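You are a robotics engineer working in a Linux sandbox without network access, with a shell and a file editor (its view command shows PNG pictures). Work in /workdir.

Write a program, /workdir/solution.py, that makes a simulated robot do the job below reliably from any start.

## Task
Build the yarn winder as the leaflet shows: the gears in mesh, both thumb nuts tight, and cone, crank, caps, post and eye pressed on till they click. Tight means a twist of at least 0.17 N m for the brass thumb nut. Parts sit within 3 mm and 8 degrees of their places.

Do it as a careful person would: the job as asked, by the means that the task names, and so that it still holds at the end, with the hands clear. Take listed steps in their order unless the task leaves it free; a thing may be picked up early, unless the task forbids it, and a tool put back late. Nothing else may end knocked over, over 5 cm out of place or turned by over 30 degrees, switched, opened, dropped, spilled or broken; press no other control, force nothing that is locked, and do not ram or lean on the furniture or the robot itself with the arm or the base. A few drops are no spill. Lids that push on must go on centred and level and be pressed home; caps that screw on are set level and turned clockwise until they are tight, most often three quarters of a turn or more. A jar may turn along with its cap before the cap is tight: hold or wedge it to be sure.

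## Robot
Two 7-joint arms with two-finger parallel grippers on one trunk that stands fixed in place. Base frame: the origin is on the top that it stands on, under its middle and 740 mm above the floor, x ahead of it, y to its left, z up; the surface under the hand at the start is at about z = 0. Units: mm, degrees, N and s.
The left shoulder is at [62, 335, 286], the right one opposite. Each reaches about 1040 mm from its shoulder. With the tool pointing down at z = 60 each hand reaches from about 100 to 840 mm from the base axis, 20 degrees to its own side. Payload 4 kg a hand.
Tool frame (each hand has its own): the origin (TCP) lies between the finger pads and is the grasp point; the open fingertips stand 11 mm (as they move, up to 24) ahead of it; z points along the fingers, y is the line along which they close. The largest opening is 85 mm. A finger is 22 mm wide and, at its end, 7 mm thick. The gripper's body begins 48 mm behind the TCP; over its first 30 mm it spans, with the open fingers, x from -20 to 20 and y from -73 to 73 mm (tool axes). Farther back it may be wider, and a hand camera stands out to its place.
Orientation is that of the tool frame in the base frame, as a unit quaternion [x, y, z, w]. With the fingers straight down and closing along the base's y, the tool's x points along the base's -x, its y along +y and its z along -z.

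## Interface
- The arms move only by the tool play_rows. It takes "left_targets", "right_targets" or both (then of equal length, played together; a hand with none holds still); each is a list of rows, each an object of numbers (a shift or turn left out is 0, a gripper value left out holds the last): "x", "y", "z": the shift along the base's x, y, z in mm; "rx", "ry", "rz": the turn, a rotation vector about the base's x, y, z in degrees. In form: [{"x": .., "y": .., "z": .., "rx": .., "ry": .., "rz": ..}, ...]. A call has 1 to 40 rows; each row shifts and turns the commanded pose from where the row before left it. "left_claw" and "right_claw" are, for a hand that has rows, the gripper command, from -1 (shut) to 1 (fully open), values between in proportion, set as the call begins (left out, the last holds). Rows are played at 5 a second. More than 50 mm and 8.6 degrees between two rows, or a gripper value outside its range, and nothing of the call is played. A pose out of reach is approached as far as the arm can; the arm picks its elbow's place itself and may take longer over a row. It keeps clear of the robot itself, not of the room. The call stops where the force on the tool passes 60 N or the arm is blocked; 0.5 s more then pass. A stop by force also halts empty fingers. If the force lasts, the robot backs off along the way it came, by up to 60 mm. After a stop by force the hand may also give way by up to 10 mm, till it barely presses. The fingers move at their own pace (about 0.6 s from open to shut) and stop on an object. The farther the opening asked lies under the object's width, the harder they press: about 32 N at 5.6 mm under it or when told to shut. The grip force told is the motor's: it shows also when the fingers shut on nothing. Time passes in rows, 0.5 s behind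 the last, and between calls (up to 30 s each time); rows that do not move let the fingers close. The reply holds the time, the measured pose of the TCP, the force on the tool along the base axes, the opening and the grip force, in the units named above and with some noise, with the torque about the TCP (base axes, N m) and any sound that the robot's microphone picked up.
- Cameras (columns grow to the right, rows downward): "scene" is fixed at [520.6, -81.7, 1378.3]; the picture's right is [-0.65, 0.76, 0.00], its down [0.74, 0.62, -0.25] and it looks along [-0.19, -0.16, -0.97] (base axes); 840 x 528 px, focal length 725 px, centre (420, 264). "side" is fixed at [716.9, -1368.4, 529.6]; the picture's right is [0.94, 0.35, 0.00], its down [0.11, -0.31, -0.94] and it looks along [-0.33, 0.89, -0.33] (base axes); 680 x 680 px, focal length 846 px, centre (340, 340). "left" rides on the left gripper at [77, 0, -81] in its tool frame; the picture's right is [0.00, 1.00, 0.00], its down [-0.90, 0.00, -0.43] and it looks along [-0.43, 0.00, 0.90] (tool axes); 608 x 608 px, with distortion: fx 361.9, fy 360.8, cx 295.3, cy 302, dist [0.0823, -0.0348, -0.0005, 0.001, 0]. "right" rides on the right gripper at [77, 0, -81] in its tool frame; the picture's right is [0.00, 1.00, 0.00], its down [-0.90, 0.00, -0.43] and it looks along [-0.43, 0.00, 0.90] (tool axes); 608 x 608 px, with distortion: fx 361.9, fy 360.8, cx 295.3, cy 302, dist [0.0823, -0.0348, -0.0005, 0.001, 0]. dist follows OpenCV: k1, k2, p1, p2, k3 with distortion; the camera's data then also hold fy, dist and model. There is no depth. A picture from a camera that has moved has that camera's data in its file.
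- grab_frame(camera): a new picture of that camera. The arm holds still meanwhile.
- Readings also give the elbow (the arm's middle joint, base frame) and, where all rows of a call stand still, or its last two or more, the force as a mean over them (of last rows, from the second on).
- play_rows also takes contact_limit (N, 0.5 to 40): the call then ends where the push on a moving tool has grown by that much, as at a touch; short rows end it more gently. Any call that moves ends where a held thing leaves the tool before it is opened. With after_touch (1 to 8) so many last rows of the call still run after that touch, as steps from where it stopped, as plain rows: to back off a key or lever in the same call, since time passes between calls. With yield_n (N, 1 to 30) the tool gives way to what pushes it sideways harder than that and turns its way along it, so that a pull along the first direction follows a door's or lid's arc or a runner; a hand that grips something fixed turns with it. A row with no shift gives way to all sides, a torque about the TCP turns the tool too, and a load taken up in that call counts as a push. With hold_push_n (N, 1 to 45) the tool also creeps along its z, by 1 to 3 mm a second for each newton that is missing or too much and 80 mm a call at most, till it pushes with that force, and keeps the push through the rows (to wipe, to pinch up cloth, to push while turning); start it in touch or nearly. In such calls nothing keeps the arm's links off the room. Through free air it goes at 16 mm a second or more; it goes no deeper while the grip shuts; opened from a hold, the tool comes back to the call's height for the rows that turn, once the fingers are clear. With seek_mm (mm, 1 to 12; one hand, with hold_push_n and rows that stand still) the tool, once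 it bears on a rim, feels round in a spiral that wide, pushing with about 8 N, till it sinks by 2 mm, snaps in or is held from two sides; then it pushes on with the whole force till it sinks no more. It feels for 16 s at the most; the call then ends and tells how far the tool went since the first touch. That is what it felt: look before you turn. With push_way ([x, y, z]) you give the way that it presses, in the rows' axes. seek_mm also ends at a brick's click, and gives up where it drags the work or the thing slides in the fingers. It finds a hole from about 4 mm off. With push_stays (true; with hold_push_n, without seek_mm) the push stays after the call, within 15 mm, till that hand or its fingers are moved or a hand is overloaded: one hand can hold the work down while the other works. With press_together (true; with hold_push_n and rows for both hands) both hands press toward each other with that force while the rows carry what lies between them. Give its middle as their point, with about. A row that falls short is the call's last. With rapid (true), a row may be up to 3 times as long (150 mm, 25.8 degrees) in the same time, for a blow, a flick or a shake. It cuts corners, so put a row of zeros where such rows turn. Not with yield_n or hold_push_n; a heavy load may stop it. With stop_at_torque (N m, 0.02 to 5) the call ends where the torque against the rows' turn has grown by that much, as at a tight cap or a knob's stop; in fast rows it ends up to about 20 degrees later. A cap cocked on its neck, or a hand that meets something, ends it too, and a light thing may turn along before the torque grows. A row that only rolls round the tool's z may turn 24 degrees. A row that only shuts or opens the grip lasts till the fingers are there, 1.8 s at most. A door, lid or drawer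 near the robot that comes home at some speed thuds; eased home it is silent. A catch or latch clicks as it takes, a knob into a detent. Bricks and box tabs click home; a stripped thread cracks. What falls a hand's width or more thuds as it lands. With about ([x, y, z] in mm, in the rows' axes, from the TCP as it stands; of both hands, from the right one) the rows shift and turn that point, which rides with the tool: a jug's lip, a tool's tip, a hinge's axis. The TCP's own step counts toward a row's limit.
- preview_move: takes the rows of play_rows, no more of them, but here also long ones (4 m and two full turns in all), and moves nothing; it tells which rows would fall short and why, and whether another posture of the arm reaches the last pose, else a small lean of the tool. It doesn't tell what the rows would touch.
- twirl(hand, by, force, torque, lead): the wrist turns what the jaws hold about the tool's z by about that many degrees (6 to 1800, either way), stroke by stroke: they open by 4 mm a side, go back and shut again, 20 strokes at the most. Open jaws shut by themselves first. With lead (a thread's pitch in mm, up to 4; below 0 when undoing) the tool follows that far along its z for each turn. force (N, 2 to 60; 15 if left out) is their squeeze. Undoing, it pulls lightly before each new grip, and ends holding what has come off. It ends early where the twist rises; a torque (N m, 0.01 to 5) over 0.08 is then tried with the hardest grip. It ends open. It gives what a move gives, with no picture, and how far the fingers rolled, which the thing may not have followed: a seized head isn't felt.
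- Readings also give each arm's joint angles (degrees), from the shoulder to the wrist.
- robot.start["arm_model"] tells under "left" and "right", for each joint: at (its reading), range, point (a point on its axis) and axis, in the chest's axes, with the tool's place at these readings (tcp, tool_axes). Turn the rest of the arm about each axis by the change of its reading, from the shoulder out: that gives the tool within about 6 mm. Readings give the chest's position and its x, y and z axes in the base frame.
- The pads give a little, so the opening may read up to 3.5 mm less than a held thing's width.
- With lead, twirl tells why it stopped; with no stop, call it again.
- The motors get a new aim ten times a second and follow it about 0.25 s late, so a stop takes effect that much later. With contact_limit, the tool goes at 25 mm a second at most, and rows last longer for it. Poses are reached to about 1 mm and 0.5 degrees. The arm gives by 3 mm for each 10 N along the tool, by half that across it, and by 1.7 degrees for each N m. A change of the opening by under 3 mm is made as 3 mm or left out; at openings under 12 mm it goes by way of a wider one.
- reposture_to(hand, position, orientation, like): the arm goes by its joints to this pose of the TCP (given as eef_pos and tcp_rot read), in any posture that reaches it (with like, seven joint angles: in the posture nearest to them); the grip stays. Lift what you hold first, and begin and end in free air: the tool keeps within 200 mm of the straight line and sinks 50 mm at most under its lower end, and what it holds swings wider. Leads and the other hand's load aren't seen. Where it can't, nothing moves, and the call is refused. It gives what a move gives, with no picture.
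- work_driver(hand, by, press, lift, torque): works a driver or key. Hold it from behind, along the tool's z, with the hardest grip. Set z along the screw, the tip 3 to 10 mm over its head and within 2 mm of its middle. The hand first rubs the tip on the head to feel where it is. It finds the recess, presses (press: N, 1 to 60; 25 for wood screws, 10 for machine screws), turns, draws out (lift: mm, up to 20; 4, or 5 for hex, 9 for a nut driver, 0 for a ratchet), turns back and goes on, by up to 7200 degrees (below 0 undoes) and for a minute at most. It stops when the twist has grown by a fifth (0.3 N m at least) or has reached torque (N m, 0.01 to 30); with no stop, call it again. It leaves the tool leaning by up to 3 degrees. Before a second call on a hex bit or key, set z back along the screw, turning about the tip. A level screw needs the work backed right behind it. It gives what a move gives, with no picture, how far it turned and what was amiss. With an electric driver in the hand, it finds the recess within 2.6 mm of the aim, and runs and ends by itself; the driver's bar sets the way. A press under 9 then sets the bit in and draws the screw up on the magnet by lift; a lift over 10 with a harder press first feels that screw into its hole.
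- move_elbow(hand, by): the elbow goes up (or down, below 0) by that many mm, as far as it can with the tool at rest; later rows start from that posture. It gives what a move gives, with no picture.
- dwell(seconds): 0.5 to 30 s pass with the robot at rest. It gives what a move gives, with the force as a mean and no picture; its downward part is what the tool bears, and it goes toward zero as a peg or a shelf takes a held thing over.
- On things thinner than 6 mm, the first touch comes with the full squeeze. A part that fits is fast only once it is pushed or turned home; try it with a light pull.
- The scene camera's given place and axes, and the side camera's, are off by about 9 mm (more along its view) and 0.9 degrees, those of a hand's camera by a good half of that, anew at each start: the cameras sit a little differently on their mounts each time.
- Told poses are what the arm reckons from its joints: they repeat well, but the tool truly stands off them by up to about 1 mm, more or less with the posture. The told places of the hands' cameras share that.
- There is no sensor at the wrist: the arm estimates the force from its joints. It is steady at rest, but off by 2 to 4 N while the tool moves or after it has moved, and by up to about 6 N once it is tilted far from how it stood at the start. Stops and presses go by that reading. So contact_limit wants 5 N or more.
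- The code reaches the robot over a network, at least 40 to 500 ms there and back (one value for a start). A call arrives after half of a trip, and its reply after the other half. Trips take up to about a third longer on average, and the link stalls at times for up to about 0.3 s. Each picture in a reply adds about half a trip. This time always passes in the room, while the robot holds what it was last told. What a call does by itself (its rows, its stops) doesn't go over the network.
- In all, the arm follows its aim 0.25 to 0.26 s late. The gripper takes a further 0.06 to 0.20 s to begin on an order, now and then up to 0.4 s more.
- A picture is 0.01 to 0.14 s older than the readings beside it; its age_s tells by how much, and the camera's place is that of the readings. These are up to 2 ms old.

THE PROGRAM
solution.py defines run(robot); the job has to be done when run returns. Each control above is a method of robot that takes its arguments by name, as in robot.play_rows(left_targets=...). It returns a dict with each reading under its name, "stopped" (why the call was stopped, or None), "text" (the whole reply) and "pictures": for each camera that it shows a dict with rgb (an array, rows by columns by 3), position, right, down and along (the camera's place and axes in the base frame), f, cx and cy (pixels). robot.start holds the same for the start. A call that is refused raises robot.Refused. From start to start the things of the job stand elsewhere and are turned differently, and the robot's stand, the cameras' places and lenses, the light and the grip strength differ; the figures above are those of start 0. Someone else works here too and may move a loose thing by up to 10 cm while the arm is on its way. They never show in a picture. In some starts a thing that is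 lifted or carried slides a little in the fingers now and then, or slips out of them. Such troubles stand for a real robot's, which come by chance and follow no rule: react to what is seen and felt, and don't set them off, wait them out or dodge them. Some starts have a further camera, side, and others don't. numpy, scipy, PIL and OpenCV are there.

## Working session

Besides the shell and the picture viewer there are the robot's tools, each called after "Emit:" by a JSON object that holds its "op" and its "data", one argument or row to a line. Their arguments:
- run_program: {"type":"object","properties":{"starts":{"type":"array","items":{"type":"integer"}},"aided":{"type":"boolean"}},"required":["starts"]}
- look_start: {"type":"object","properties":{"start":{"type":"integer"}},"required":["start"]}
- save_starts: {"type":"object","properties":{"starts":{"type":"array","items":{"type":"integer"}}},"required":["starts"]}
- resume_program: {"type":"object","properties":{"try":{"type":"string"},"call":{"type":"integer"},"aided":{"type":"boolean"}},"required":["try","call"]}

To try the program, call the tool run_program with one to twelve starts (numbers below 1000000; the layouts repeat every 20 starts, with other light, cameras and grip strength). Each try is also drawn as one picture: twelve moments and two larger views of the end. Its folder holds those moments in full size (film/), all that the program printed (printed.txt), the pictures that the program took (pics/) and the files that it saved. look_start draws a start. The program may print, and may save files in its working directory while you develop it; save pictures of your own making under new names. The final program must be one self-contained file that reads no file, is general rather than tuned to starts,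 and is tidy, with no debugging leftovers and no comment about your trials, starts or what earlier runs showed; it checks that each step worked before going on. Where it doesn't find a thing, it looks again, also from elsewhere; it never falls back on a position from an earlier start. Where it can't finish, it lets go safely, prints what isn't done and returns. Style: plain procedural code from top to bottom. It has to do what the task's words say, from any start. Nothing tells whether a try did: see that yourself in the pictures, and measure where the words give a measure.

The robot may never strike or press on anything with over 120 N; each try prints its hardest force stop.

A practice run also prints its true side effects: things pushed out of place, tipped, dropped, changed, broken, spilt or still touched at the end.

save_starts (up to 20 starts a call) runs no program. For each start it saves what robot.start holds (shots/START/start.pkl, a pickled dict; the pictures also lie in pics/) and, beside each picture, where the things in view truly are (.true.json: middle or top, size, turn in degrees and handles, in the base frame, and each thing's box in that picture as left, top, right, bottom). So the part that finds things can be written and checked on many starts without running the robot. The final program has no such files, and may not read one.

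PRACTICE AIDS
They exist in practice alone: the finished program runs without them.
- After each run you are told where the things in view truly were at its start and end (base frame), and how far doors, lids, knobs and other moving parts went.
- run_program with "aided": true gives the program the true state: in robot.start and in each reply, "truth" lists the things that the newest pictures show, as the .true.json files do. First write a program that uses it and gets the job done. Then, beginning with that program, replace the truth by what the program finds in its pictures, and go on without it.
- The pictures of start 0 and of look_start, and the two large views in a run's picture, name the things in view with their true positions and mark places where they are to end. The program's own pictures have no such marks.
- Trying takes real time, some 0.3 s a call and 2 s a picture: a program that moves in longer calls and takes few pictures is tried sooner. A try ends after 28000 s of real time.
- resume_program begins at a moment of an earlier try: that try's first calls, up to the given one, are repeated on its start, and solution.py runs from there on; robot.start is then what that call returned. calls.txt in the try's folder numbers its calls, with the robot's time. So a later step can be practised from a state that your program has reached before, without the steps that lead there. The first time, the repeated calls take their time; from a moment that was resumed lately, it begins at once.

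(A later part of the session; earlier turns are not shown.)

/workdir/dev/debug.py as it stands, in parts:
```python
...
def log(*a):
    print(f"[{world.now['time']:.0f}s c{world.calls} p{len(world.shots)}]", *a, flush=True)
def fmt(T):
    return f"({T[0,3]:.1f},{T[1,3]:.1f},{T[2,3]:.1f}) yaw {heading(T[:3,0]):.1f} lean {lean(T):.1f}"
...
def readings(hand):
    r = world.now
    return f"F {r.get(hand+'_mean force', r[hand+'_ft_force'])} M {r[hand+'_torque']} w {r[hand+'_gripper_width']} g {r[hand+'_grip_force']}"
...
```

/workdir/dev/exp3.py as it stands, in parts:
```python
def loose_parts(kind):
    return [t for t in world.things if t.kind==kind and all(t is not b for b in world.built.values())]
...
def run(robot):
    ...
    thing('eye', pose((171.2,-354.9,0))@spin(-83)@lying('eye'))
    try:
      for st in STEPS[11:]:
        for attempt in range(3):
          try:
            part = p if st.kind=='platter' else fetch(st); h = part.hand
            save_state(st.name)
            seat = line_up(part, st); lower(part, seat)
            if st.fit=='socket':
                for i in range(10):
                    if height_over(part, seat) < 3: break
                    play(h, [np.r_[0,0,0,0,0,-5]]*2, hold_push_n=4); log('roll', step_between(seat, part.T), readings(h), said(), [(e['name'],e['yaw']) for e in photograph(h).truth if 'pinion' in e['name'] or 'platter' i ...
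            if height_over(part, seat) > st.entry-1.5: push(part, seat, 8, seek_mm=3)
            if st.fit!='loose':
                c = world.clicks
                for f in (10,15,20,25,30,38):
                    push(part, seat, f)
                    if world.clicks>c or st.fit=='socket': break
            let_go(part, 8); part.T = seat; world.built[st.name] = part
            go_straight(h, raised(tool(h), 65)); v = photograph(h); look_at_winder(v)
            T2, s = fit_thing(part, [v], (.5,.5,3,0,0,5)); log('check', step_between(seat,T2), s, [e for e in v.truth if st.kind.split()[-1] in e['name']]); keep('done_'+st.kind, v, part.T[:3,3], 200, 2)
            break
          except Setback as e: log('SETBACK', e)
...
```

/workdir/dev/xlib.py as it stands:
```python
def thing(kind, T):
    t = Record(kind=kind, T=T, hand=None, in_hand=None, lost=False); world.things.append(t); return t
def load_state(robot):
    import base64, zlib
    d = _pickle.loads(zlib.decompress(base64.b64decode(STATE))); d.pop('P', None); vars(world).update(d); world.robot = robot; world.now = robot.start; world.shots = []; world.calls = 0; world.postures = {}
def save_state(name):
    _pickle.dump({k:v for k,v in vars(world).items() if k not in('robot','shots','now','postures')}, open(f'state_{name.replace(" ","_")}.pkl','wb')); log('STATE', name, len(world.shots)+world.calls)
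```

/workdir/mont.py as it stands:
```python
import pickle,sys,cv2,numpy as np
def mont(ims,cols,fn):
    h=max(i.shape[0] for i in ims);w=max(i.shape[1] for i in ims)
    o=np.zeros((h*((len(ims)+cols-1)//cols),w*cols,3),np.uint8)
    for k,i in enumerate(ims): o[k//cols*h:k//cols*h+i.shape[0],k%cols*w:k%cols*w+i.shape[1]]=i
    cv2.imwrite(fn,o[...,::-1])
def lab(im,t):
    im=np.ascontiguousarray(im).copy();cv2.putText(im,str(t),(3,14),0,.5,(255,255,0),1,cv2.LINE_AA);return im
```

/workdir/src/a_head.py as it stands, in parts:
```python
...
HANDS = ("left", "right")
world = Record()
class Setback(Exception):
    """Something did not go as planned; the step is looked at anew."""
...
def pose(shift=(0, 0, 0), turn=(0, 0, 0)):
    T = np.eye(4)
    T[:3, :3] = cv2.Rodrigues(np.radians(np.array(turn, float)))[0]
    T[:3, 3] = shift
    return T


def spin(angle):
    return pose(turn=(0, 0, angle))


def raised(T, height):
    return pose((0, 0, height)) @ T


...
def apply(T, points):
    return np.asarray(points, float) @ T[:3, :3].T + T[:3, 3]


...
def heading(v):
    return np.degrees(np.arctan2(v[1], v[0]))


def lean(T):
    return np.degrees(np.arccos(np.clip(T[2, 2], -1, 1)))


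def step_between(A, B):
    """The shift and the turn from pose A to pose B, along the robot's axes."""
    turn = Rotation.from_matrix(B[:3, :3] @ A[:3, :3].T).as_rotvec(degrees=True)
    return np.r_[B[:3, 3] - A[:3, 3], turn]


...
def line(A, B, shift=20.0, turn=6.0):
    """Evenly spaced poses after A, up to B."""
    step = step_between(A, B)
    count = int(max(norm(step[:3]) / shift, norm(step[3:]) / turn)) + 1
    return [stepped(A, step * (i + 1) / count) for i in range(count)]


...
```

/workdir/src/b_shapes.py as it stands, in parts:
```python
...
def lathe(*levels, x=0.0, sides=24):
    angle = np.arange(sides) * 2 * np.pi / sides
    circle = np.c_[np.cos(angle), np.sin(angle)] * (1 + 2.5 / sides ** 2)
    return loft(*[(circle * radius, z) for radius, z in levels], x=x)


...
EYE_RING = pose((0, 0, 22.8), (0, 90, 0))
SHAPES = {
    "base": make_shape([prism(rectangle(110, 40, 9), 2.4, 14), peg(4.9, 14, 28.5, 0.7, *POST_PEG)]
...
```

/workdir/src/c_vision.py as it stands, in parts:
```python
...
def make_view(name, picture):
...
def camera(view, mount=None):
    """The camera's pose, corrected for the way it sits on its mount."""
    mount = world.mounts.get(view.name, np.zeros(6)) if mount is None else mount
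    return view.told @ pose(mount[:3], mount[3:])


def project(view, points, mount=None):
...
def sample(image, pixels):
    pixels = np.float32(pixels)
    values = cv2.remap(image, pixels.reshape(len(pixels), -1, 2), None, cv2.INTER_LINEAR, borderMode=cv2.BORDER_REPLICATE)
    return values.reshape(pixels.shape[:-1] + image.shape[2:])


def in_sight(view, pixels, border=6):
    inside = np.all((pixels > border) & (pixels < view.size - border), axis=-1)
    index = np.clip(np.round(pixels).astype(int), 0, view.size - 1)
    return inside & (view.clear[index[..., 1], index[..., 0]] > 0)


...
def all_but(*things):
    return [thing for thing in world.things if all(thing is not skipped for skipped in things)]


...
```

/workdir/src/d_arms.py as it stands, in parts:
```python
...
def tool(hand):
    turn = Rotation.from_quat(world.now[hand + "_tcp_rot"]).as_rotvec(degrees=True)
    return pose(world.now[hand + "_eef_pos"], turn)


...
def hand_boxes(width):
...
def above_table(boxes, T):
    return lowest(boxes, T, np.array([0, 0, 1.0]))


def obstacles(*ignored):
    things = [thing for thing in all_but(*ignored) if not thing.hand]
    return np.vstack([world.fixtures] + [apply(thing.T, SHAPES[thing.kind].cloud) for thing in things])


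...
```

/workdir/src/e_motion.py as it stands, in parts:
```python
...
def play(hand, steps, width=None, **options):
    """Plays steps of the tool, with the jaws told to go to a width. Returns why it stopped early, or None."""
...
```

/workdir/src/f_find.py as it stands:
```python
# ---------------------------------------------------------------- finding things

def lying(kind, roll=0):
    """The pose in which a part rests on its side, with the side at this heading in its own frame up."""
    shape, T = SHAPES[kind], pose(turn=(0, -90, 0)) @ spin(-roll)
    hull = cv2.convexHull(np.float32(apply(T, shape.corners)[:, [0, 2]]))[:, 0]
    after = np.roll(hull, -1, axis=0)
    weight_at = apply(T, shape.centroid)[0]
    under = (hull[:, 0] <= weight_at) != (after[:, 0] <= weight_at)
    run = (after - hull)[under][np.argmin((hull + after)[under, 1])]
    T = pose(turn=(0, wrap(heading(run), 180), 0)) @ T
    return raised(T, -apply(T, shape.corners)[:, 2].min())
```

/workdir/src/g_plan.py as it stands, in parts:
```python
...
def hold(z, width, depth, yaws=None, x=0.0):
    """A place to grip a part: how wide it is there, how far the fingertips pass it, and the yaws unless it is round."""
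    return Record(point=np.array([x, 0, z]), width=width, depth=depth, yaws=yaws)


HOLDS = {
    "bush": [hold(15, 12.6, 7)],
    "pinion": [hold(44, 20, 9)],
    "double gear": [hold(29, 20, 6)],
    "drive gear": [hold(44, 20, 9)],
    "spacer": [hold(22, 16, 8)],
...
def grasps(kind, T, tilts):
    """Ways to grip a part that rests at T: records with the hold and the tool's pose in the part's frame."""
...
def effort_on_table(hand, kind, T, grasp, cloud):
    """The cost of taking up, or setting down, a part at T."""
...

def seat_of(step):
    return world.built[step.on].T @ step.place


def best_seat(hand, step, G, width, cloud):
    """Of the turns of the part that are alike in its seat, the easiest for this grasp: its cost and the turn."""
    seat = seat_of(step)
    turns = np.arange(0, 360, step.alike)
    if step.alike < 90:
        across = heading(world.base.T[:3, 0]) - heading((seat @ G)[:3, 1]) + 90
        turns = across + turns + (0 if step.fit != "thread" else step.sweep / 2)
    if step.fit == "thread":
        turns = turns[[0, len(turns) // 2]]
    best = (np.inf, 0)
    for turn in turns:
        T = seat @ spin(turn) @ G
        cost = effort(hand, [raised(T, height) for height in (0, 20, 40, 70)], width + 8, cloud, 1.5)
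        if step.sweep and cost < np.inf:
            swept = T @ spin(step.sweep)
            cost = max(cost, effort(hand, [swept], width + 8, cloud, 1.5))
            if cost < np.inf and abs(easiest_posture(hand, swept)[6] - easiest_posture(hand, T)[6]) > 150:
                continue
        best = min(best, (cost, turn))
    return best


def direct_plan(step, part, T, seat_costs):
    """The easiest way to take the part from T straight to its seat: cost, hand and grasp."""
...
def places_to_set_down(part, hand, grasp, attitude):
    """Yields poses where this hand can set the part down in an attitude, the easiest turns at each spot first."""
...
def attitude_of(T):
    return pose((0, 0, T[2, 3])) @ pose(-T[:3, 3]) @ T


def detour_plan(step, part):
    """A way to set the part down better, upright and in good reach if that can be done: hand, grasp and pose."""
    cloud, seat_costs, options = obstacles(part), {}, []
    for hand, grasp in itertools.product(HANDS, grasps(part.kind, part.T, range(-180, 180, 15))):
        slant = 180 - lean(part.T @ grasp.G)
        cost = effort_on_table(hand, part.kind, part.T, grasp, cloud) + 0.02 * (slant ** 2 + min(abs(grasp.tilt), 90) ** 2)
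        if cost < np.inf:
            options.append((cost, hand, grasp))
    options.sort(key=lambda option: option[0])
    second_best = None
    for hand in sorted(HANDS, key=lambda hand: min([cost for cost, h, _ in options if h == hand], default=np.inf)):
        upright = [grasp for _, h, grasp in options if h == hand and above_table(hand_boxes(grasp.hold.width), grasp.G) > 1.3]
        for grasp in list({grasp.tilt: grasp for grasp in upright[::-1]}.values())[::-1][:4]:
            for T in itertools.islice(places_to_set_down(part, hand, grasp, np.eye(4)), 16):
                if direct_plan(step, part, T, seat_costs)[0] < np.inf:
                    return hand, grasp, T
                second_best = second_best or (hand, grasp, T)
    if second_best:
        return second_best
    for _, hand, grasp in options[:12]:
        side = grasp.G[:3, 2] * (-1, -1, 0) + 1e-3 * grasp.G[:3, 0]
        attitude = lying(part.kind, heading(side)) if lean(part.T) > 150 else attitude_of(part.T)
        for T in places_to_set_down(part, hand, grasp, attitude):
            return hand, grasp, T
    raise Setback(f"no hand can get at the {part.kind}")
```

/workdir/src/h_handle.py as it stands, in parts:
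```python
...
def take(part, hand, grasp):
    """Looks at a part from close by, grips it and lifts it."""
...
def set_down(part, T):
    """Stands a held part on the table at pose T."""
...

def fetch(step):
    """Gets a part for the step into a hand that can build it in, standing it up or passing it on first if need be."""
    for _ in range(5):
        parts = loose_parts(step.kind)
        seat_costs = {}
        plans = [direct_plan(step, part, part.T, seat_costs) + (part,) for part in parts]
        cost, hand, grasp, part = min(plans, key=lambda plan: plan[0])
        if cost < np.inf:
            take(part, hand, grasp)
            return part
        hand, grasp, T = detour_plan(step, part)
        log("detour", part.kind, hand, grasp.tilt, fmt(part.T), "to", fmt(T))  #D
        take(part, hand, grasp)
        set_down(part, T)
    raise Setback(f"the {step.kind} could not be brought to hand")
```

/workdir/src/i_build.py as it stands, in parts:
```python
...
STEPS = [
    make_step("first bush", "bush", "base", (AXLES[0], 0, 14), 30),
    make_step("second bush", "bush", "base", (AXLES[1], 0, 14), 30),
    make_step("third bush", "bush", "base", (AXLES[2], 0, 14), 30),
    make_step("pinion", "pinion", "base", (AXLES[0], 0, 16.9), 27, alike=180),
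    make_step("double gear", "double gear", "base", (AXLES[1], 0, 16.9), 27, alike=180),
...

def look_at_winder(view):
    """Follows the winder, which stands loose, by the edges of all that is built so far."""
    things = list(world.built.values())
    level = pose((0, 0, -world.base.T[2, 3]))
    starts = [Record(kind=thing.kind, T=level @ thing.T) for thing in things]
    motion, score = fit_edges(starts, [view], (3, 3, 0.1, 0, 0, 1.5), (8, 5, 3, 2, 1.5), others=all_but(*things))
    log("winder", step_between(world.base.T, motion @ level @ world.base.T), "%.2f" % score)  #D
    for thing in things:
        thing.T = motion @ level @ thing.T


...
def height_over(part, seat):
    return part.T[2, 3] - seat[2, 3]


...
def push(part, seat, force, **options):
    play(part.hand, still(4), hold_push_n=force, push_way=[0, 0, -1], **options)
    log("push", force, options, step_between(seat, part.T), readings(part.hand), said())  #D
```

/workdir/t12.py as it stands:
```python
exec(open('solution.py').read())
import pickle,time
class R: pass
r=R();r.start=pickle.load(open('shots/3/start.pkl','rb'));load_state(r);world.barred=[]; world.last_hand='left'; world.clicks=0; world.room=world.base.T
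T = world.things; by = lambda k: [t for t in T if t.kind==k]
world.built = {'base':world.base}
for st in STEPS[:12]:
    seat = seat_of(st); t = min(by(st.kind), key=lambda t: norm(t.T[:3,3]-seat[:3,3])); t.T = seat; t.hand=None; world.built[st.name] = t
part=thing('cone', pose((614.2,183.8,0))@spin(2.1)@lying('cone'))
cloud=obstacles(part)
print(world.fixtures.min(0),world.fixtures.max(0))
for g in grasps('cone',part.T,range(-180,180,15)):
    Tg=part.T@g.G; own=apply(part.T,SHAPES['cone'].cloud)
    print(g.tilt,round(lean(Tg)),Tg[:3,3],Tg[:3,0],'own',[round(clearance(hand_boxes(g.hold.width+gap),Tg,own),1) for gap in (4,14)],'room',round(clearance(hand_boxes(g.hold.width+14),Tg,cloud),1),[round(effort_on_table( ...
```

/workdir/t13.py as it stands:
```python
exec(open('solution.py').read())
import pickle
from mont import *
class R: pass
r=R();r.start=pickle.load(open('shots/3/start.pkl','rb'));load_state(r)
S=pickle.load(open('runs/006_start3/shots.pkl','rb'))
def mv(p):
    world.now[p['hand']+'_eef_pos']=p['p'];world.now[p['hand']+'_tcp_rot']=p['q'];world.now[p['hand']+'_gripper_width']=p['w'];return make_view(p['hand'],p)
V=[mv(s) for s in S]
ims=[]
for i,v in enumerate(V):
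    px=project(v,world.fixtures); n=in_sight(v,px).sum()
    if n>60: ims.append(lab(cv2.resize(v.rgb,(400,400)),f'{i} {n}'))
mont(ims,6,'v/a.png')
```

View /workdir/v/a.png

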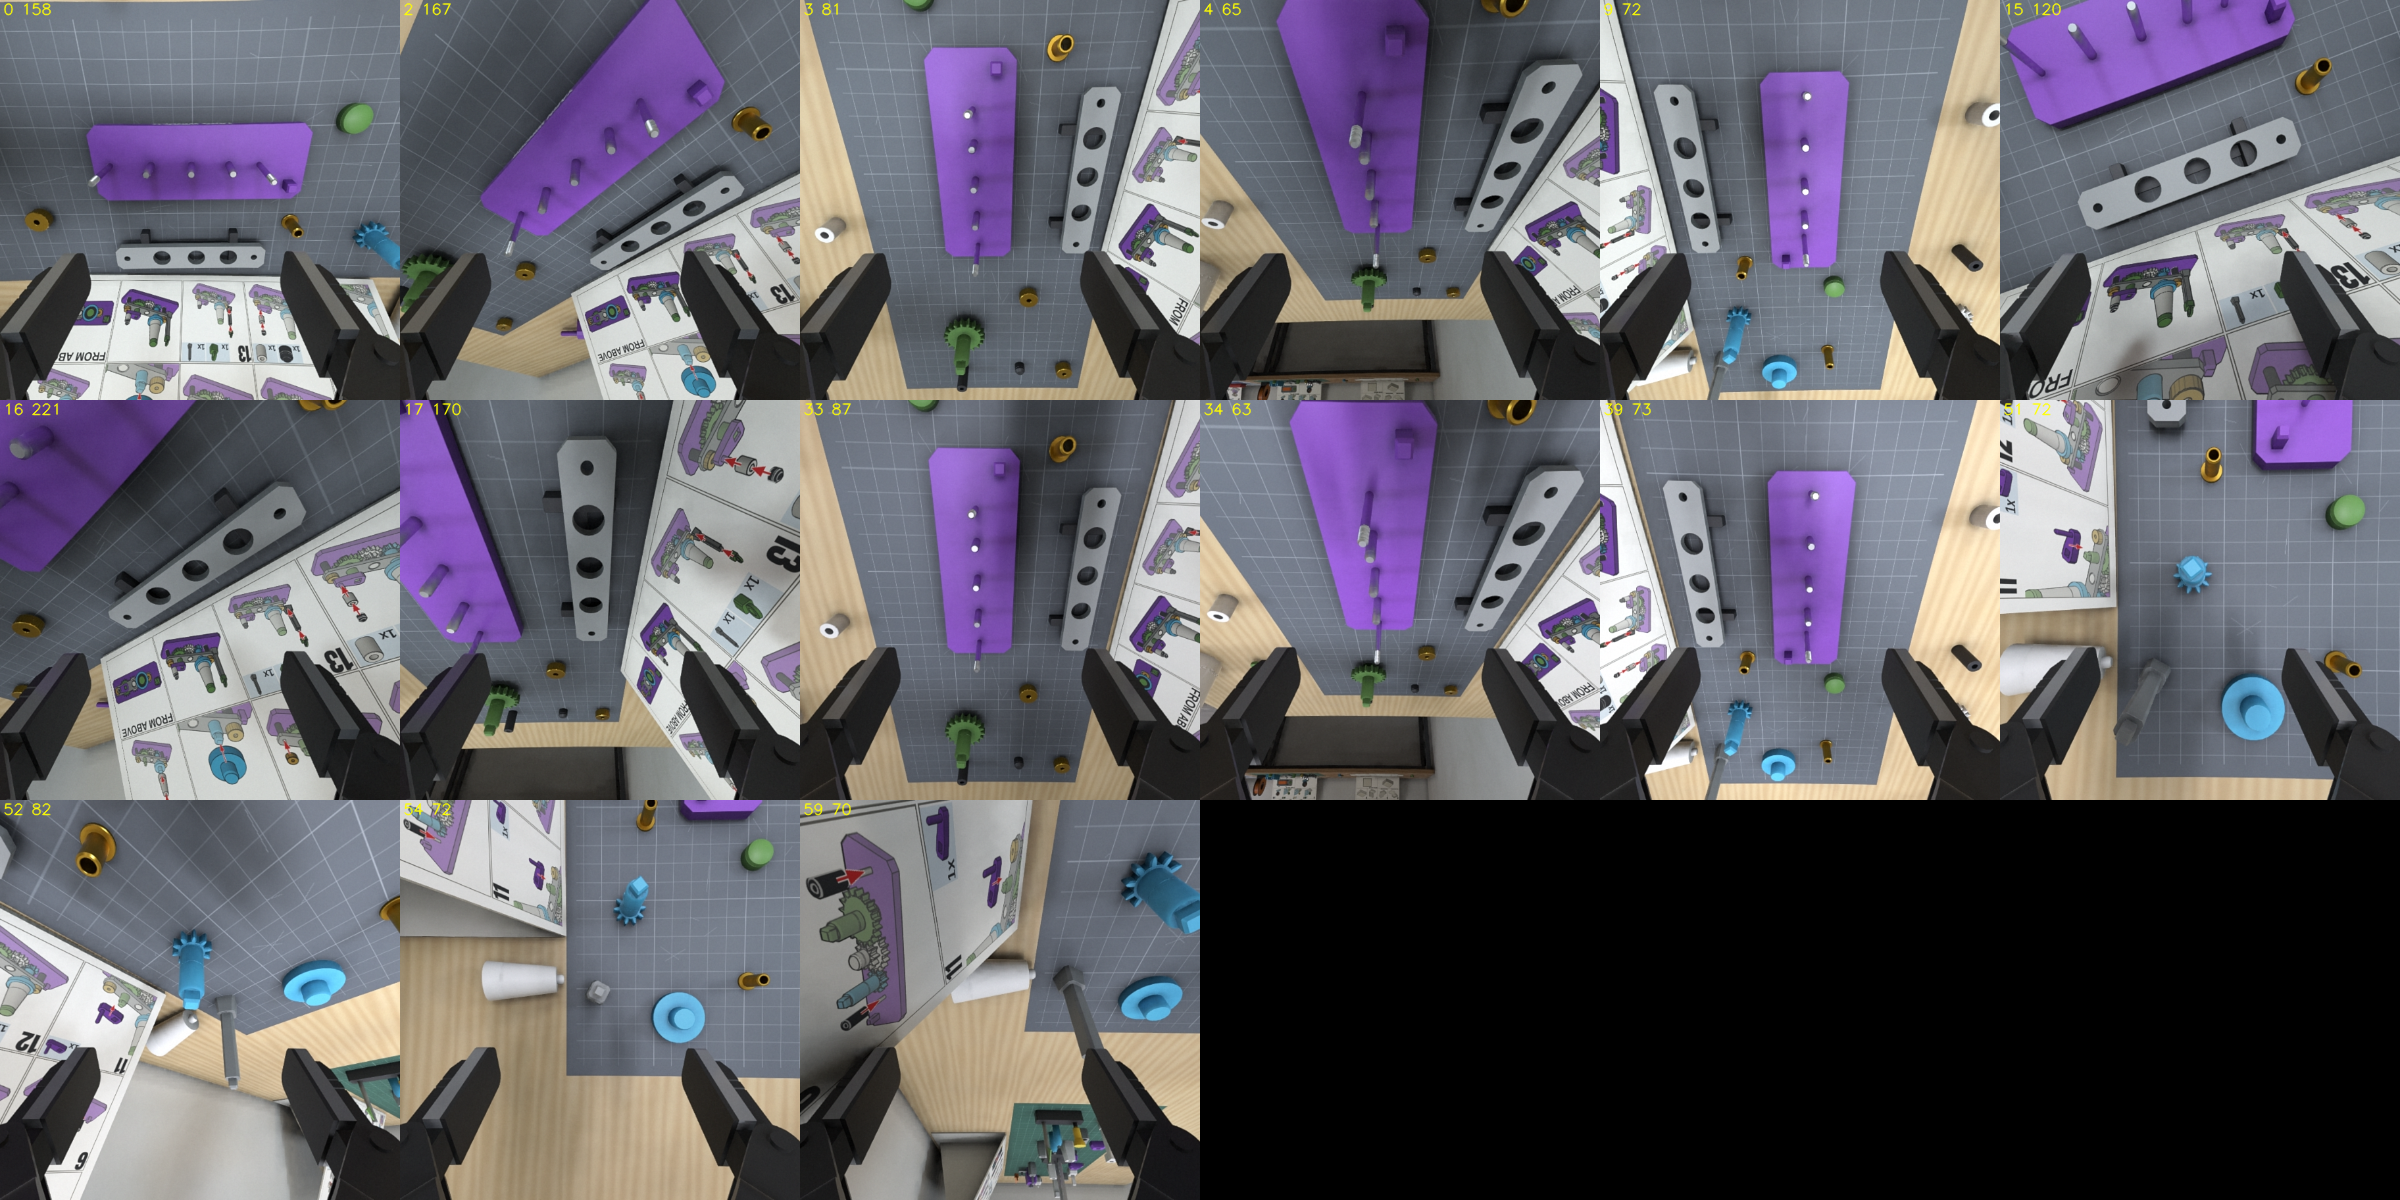

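```bash
cd /workdir && cat >> t13.py <<'EOF'
from scipy.optimize import minimize
use=[V[i] for i in (0,2,3,9,15,16,17,33,39,51,52,58,59)]
def frame(p):  # p: x0, yaw, lean-back
    return pose((p[0],-95,0))@spin(-90+p[1])@pose(turn=(90-p[2],0,0))
def rect(v,p,res=2.,u=(-200,200),w=(5,170),blur=0):
    U,Wd=np.meshgrid(np.arange(*u,res),np.arange(*w,res)[::-1]);P=apply(frame(p),np.stack([U,Wd,0*U],-1))
    px=project(v,P);return sample(v.rgb.astype(np.float32),px),in_sight(v,px)&(apply(inv(camera(v)),P)[...,2]>20)
def cost(p,s):
    R=[];M=[]
    for v in use:
        im,m=rect(v,p);g=im.mean(2);g=cv2.GaussianBlur(g,(0,0),s)/(cv2.GaussianBlur(g,(0,0),12)+5);R.append(g);M.append(cv2.erode(m.astype(np.uint8),np.ones((9,9))))
    R=np.array(R);M=np.array(M);mean=(R*M).sum(0)/np.maximum(M.sum(0),1)
    return (np.minimum((R-mean)**2,.05)*M).sum()/M.sum()
p=np.array([530,0,27.])
for s in (4,2,1,.5):
    p=minimize(cost,p,args=(s,),method='Nelder-Mead',options=dict(initial_simplex=p+np.vstack([np.zeros(3),np.diag([s*2,s*.4,s])]),maxfev=70)).x;print(p,cost(p,s))
ims=[]
for v in [V[i] for i in (0,16,58,59)]+[make_view(n,r.start['pictures'][n]) for n in ('scene','side')]:
    im,m=rect(v,p,.6,(-240,240),(-20,330));im=(im*m[...,None]).astype(np.uint8)
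    for u in range(-240,240,20): cv2.line(im,(int((u+240)/.6),0),(int((u+240)/.6),8 if u%100 else 20),(255,0,0))
    for w in range(0,330,20): cv2.line(im,(0,int((330-w)/.6)),(8 if w%100 else 20,int((330-w)/.6)),(255,0,0))
    ims.append(im)
mont(ims,2,'v/a.png')
EOF
time python3 t13.py
```

```text
[533.38  -1.34  25.99] 0.0031421320917570505
[531.36  -1.38  25.95] 0.005425256751458498
[530.7   -1.58  27.25] 0.006908320394087437
[528.43  -1.63  29.  ] 0.008619207940469836
real	0m38.226s
user	0m34.392s
sys	0m4.136s
```

View /workdir/v/a.png

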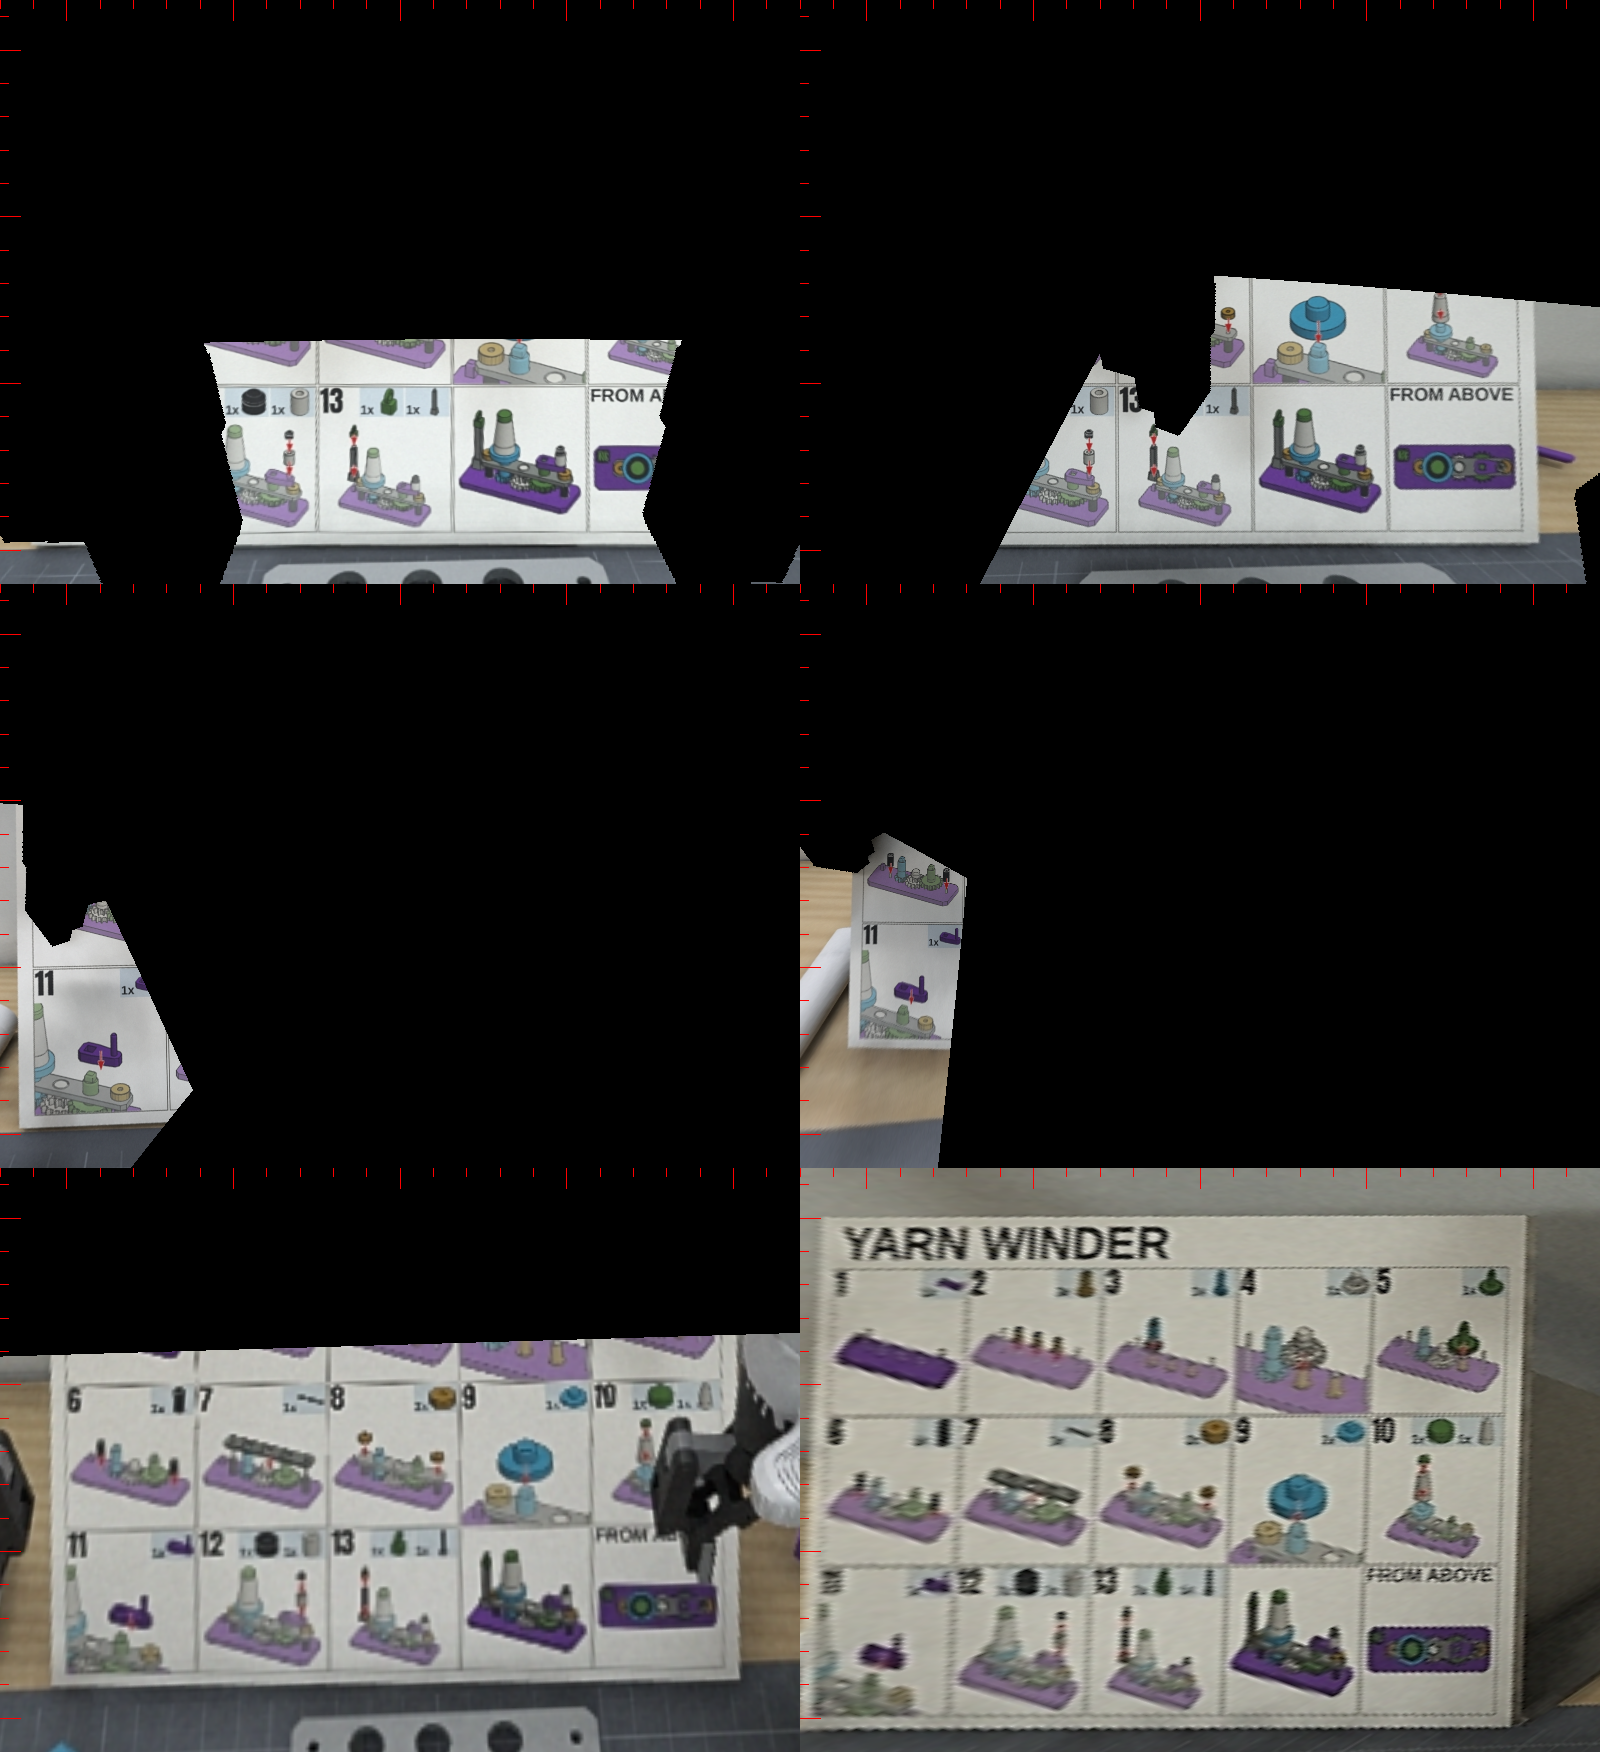

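```bash
cd /workdir && cat > t14.py <<'EOF'
exec(open('t13.py').read().split('ims=[]')[0])
from scipy.optimize import minimize
use=[V[i] for i in (0,2,3,9,15,16,17,33,39,51,52,54,55,57)]
def frame(p):  # p: x0, yaw, lean-back
    return pose((p[0],-95,0))@spin(-90+p[1])@pose(turn=(90-p[2],0,0))
def rect(v,p,res=2.,u=(-200,200),w=(5,170),blur=0):
    U,Wd=np.meshgrid(np.arange(*u,res),np.arange(*w,res)[::-1]);P=apply(frame(p),np.stack([U,Wd,0*U],-1))
    px=project(v,P);return sample(v.rgb.astype(np.float32),px),in_sight(v,px)&(apply(inv(camera(v)),P)[...,2]>20)
def cost(p,s):
    R=[];M=[]
    for v in use:
        im,m=rect(v,p,1.5);g=im.mean(2);g=cv2.GaussianBlur(g,(0,0),s)/(cv2.GaussianBlur(g,(0,0),12)+5);R.append(g);M.append(cv2.erode(m.astype(np.uint8),np.ones((9,9))))
    R=np.array(R);M=np.array(M);mean=(R*M).sum(0)/np.maximum(M.sum(0),1)
    return (np.minimum((R-mean)**2,.05)*M).sum()/M.sum()
p=np.array([529,-1,28.])
for s in (2,.6):
    p=minimize(cost,p,args=(s,),method='Nelder-Mead',options=dict(initial_simplex=p+np.vstack([np.zeros(3),np.diag([s*2,s*.4,s])]),maxfev=70)).x;print(p,cost(p,s))
acc=0;n=0
for v in use:
    im,m=rect(v,p,.25,(-240,240),(-20,200));acc=acc+im*m[...,None];n=n+m
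im=(acc/np.maximum(n,1)[...,None]).astype(np.uint8)
for u in range(-240,240,10): cv2.line(im,(int((u+240)/.25),0),(int((u+240)/.25),8 if u%100 else 20),(255,0,0))
mont([im],1,'v/a.png')
EOF
time python3 t14.py
```

```text
[530.24  -1.59  27.16] 0.004843536855580511
[528.29  -1.71  29.14] 0.006856141013266359
real	0m38.366s
user	0m31.780s
sys	0m7.147s
```

View /workdir/v/a.png

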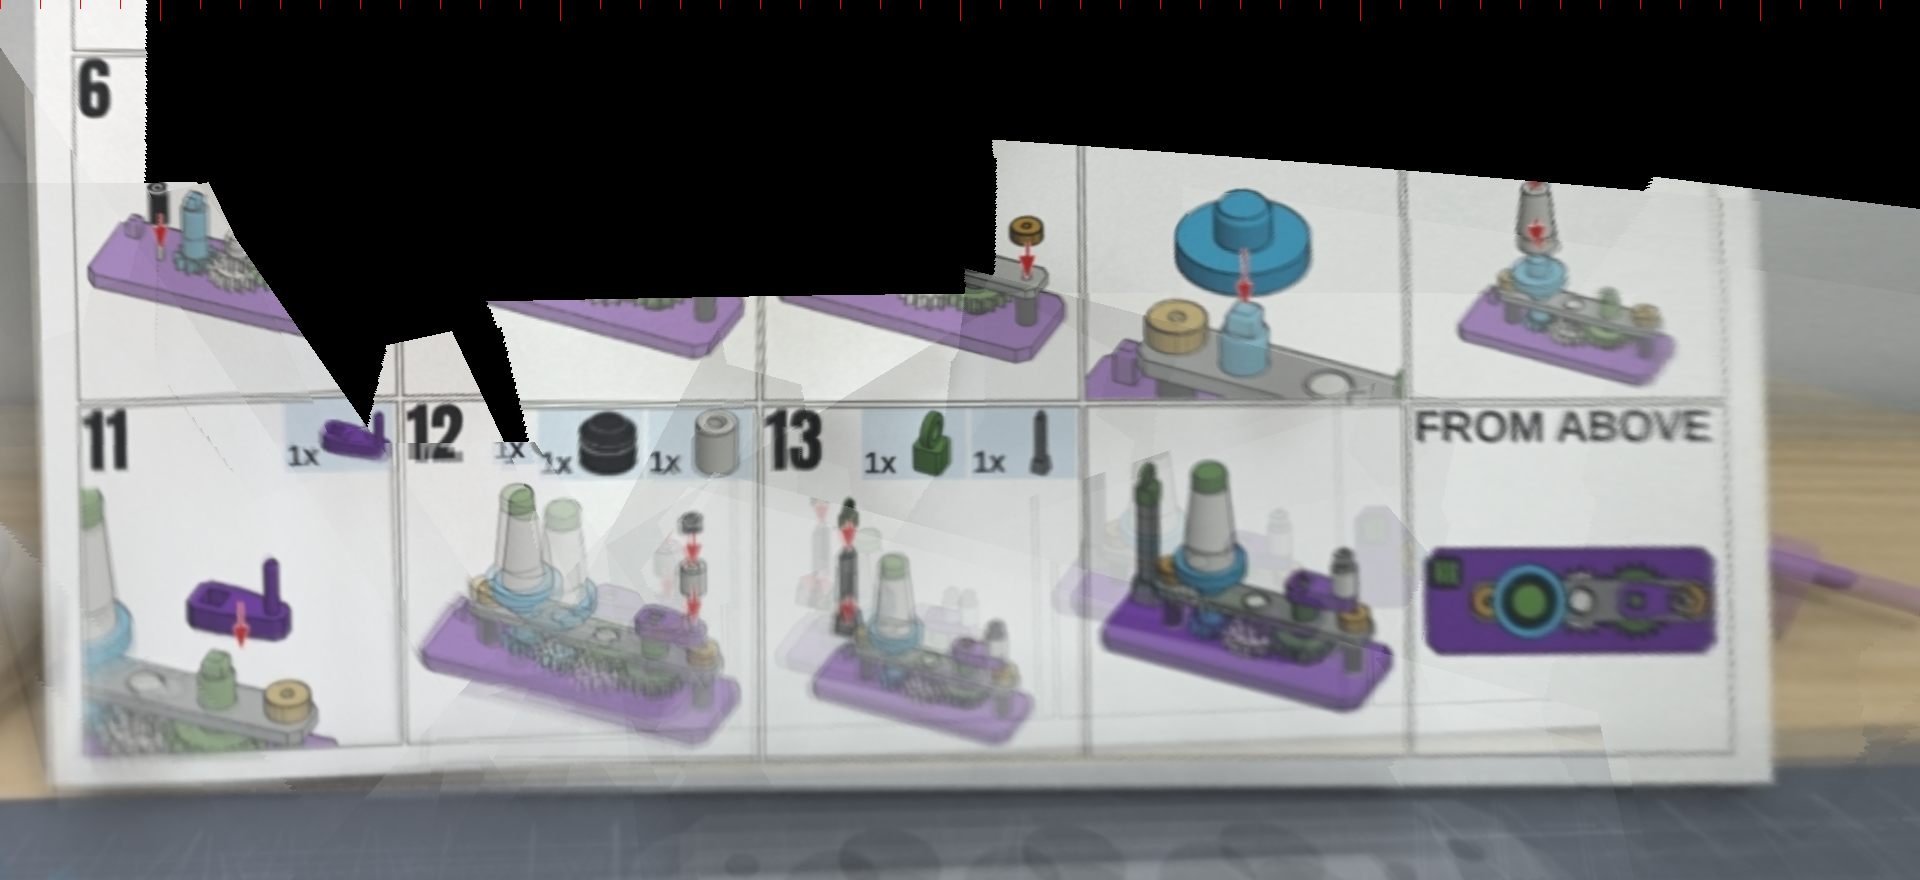

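```bash
cd /workdir && sed -i 's/(0,2,3,9,15,16,17,33,39,51,52,54,55,57)/(0,2,3,4,9,15,16,17)/; s/p=np.array(\[529,-1,28.\])/p=np.array([528,-1,29.])/; s/for s in (2,.6)/for s in (1,.5,.4)/' t14.py && time python3 t14.py
```

```text
[527.09  -1.23  29.39] 0.0017001222443451978
[527.08  -1.23  29.39] 0.002640275980256894
[527.08  -1.23  29.39] 0.003174227336815719
real	0m35.080s
user	0m28.268s
sys	0m7.290s
```

View /workdir/v/a.png

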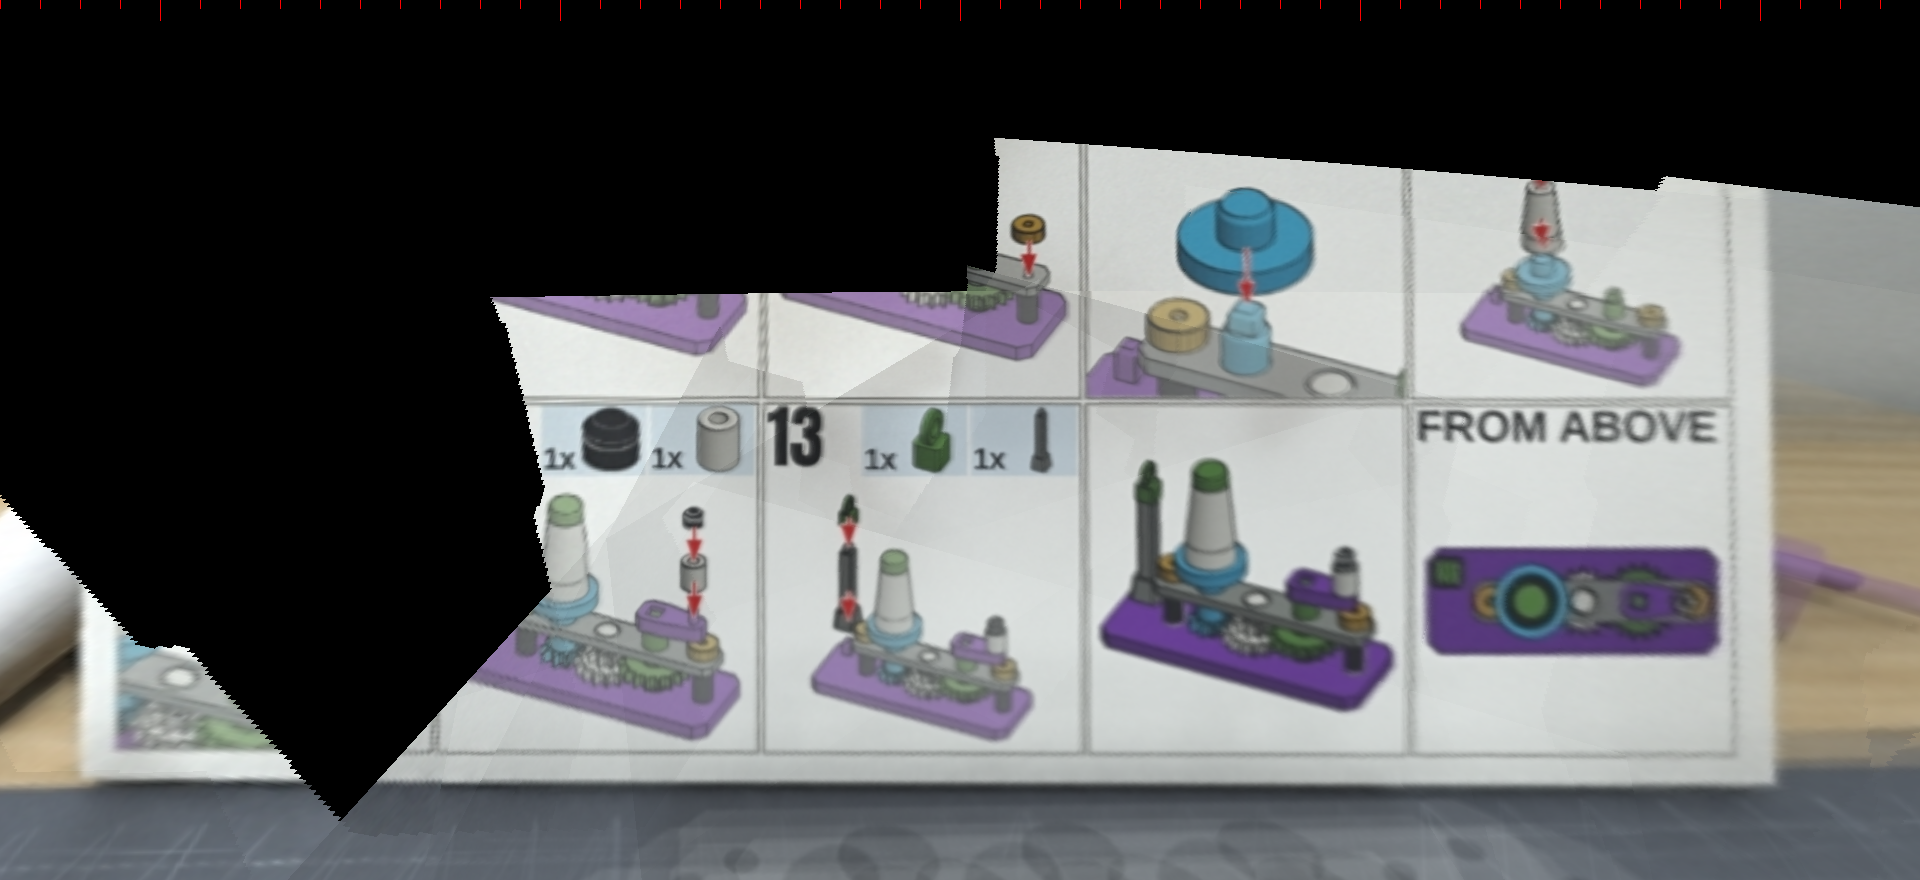

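```bash
cd /workdir && python3 - <<'EOF'
s=open('src/g_plan.py').read()
a=s.index('def seat_of(step):'); b=s.index('def best_seat')
s=s[:a]+'''def seat_of(step):
    below = world.built[step.on].T if step.on in world.built else seat_of(step_for(step.on))
    return below @ step.place


'''+s[b:]
a=s.index('def detour_plan')
s=s[:a]+'''def ways_to_take(part, cloud):
    """All grasps on a loose part that have room and are in reach, as cost, hand and grasp, the easiest first."""
    ways = []
    for hand, grasp in itertools.product(HANDS, grasps(part.kind, part.T, range(-180, 180, 15))):
        slant = 180 - lean(part.T @ grasp.G)
        cost = effort_on_table(hand, part.kind, part.T, grasp, cloud) + 0.02 * (slant ** 2 + min(abs(grasp.tilt), 90) ** 2)
        if cost < np.inf:
            ways.append((cost, hand, grasp))
    return sorted(ways, key=lambda way: way[0])


def detour_plan(part):
    """A way to set the part down better, upright and in good reach if that can be done: hand, grasp and pose."""
    ways, seat_costs, second_best = ways_to_take(part, obstacles(part)), {}, None
    upright = {}
    for _, hand, grasp in ways:
        if above_table(hand_boxes(grasp.hold.width), grasp.G) > 1.3:
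            upright.setdefault((hand, grasp.tilt), grasp)
    for (hand, _), grasp in list(upright.items())[:8]:
        for T in itertools.islice(places_to_set_down(part, hand, grasp, np.eye(4)), 16):
            if direct_plan(step_for(part.kind), part, T, seat_costs)[0] < np.inf:
                return hand, grasp, T
            second_best = second_best or (hand, grasp, T)
    if second_best:
        return second_best
    for _, hand, grasp in ways[:12]:
        side = grasp.G[:3, 2] * (-1, -1, 0) + 1e-3 * grasp.G[:3, 0]
        attitude = lying(part.kind, heading(side)) if lean(part.T) > 150 else attitude_of(part.T)
        for T in places_to_set_down(part, hand, grasp, attitude):
            return hand, grasp, T
    return None


def parts_in_the_way(part):
    """The loose parts near one that has no room for a grasp, those first whose going alone would help."""
    near = [other for other in all_but(part, *world.built.values())
            if other.kind in HOLDS and norm(other.T[:2, 3] - part.T[:2, 3]) < 200]
    near.sort(key=lambda other: norm(other.T[:2, 3] - part.T[:2, 3]))
    if not ways_to_take(part, obstacles(part, *near)):
        return []
    return sorted(near, key=lambda other: not ways_to_take(part, obstacles(part, other)))
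'''
open('src/g_plan.py','w').write(s)
s=open('src/h_handle.py').read()
a=s.index('def fetch')
s=s[:a]+'''def move_to_better_place(part):
    """Stands a part up in good reach, or else clears a neighbour away from it."""
    plan = detour_plan(part)
    for other in [] if plan else parts_in_the_way(part):
        plan = detour_plan(other)
        if plan:
            part = other
            break
    if not plan:
        raise Setback(f"no hand can get at the {part.kind}")
    hand, grasp, T = plan
    log("detour", part.kind, hand, grasp.tilt, fmt(part.T), "to", fmt(T))  #D
    take(part, hand, grasp)
    set_down(part, T)


def fetch(step):
    """Gets a part for the step into a hand that can build it in."""
    for _ in range(6):
        seat_costs = {}
        plans = [direct_plan(step, part, part.T, seat_costs) + (part,) for part in loose_parts(step.kind)]
        cost, hand, grasp, part = min(plans, key=lambda plan: plan[0])
        if cost < np.inf:
            take(part, hand, grasp)
            return part
        move_to_better_place(part)
    raise Setback(f"the {step.kind} could not be brought to hand")
'''
open('src/h_handle.py','w').write(s)
s=open('src/i_build.py').read()
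s=s.replace('''

def look_at_winder''','''

def step_for(kind):
    return next(step for step in STEPS if step.kind == kind)


def look_at_winder''')
open('src/i_build.py','w').write(s)
s=open('src/f_find.py').read()
s+='''

def fixtures_around(leaflet):
    """Points on all that stands fixed: the leaflet with its stand, the camera pole and the feet of the arms."""
    sheet = [(x, y, 0) for x in np.linspace(-212, 212, 29) for y in np.linspace(0, 300, 21)]
    sheet += [(x, y, z) for x in (-212, 212) for y in range(0, 301, 5) for z in (0, -4)]
    stand = [(x, y, 2) for x in (-212, 212) for y in range(0, 200, 8)]
    columns = [((0, 0), 52, 60), ((55, 0), 38, 110), ((0, 0), 40, 200)]
    columns += [(world.arms[hand].shoulder[:2], 50, 200) for hand in HANDS]
    rings = [lathe(*[(radius, z) for z in range(0, top + 1, 10)]).reshape(-1, 3) + (*at, 0) for at, radius, top in columns]
    return np.vstack([apply(leaflet @ SHEET, sheet), apply(leaflet, stand), *rings])
'''
open('src/f_find.py','w').write(s)
s=open('src/b_shapes.py').read()
s=s.replace('SHAPES = {','SHEET = pose((0, 2.1, 3.7), (60.5, 0, 0))\nSHAPES = {')
open('src/b_shapes.py','w').write(s)
s=open('dev/exp3.py').read()
s=s.replace("    try:\n      for st","    world.fixtures=fixtures_around(pose((527.08,-95,0))@spin(-91.23)@pose((-8.1,0,0)))\n    try:\n      for st")
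a=s.index("            if st.fit=='socket':"); b=s.index("            if height_over(part, seat) > st.entry-1.5")
s=s[:a]+'''            if st.fit=='socket':
                h0=height_over(part, seat); turned=0
                while turned<100 and height_over(part, seat) > min(h0-1.2, st.entry-1):
                    turned+=10; goal=raised(seat@spin(-turned),height_over(part, seat))@inv(part.in_hand)
                    play(h, [step_between(tool(h),goal)/2]*2, hold_push_n=4); log('roll', step_between(seat, part.T), readings(h))
                seat=seat@spin(-turned); push(part, seat, 8, seek_mm=2)
'''+s[b:]
open('dev/exp3.py','w').write(s)
EOF
python3 mk.py dev/xlib.py dev/state.py dev/exp3.py; cat >> t12.py <<'EOF'
world.fixtures=fixtures_around(pose((527.08,-95,0))@spin(-91.23)@pose((-8.1,0,0)))
thing('crank', pose((605.9,-354.2,0))@spin(44.5)@lying('crank',97.4));thing('eye', pose((171.2,-354.9,0))@spin(-83)@lying('eye'))
for p in world.things[-3:]:
    t=time.time();pl=detour_plan(p);print(p.kind,pl and (pl[0],pl[1].tilt,fmt(pl[2])),time.time()-t)
    if not pl: print([o.kind for o in parts_in_the_way(p)],time.time()-t)
EOF
python3 t12.py | tail -5
```

```text
solution.py 1264 lines
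cone None 0.1717662811279297
['post'] 0.8099799156188965
crank ('right', 45, '(311.4,170.9,-0.1) yaw -100.0 lean 0.0') 3.3999485969543457
eye None 0.12020635604858398
[] 0.24490833282470703
```

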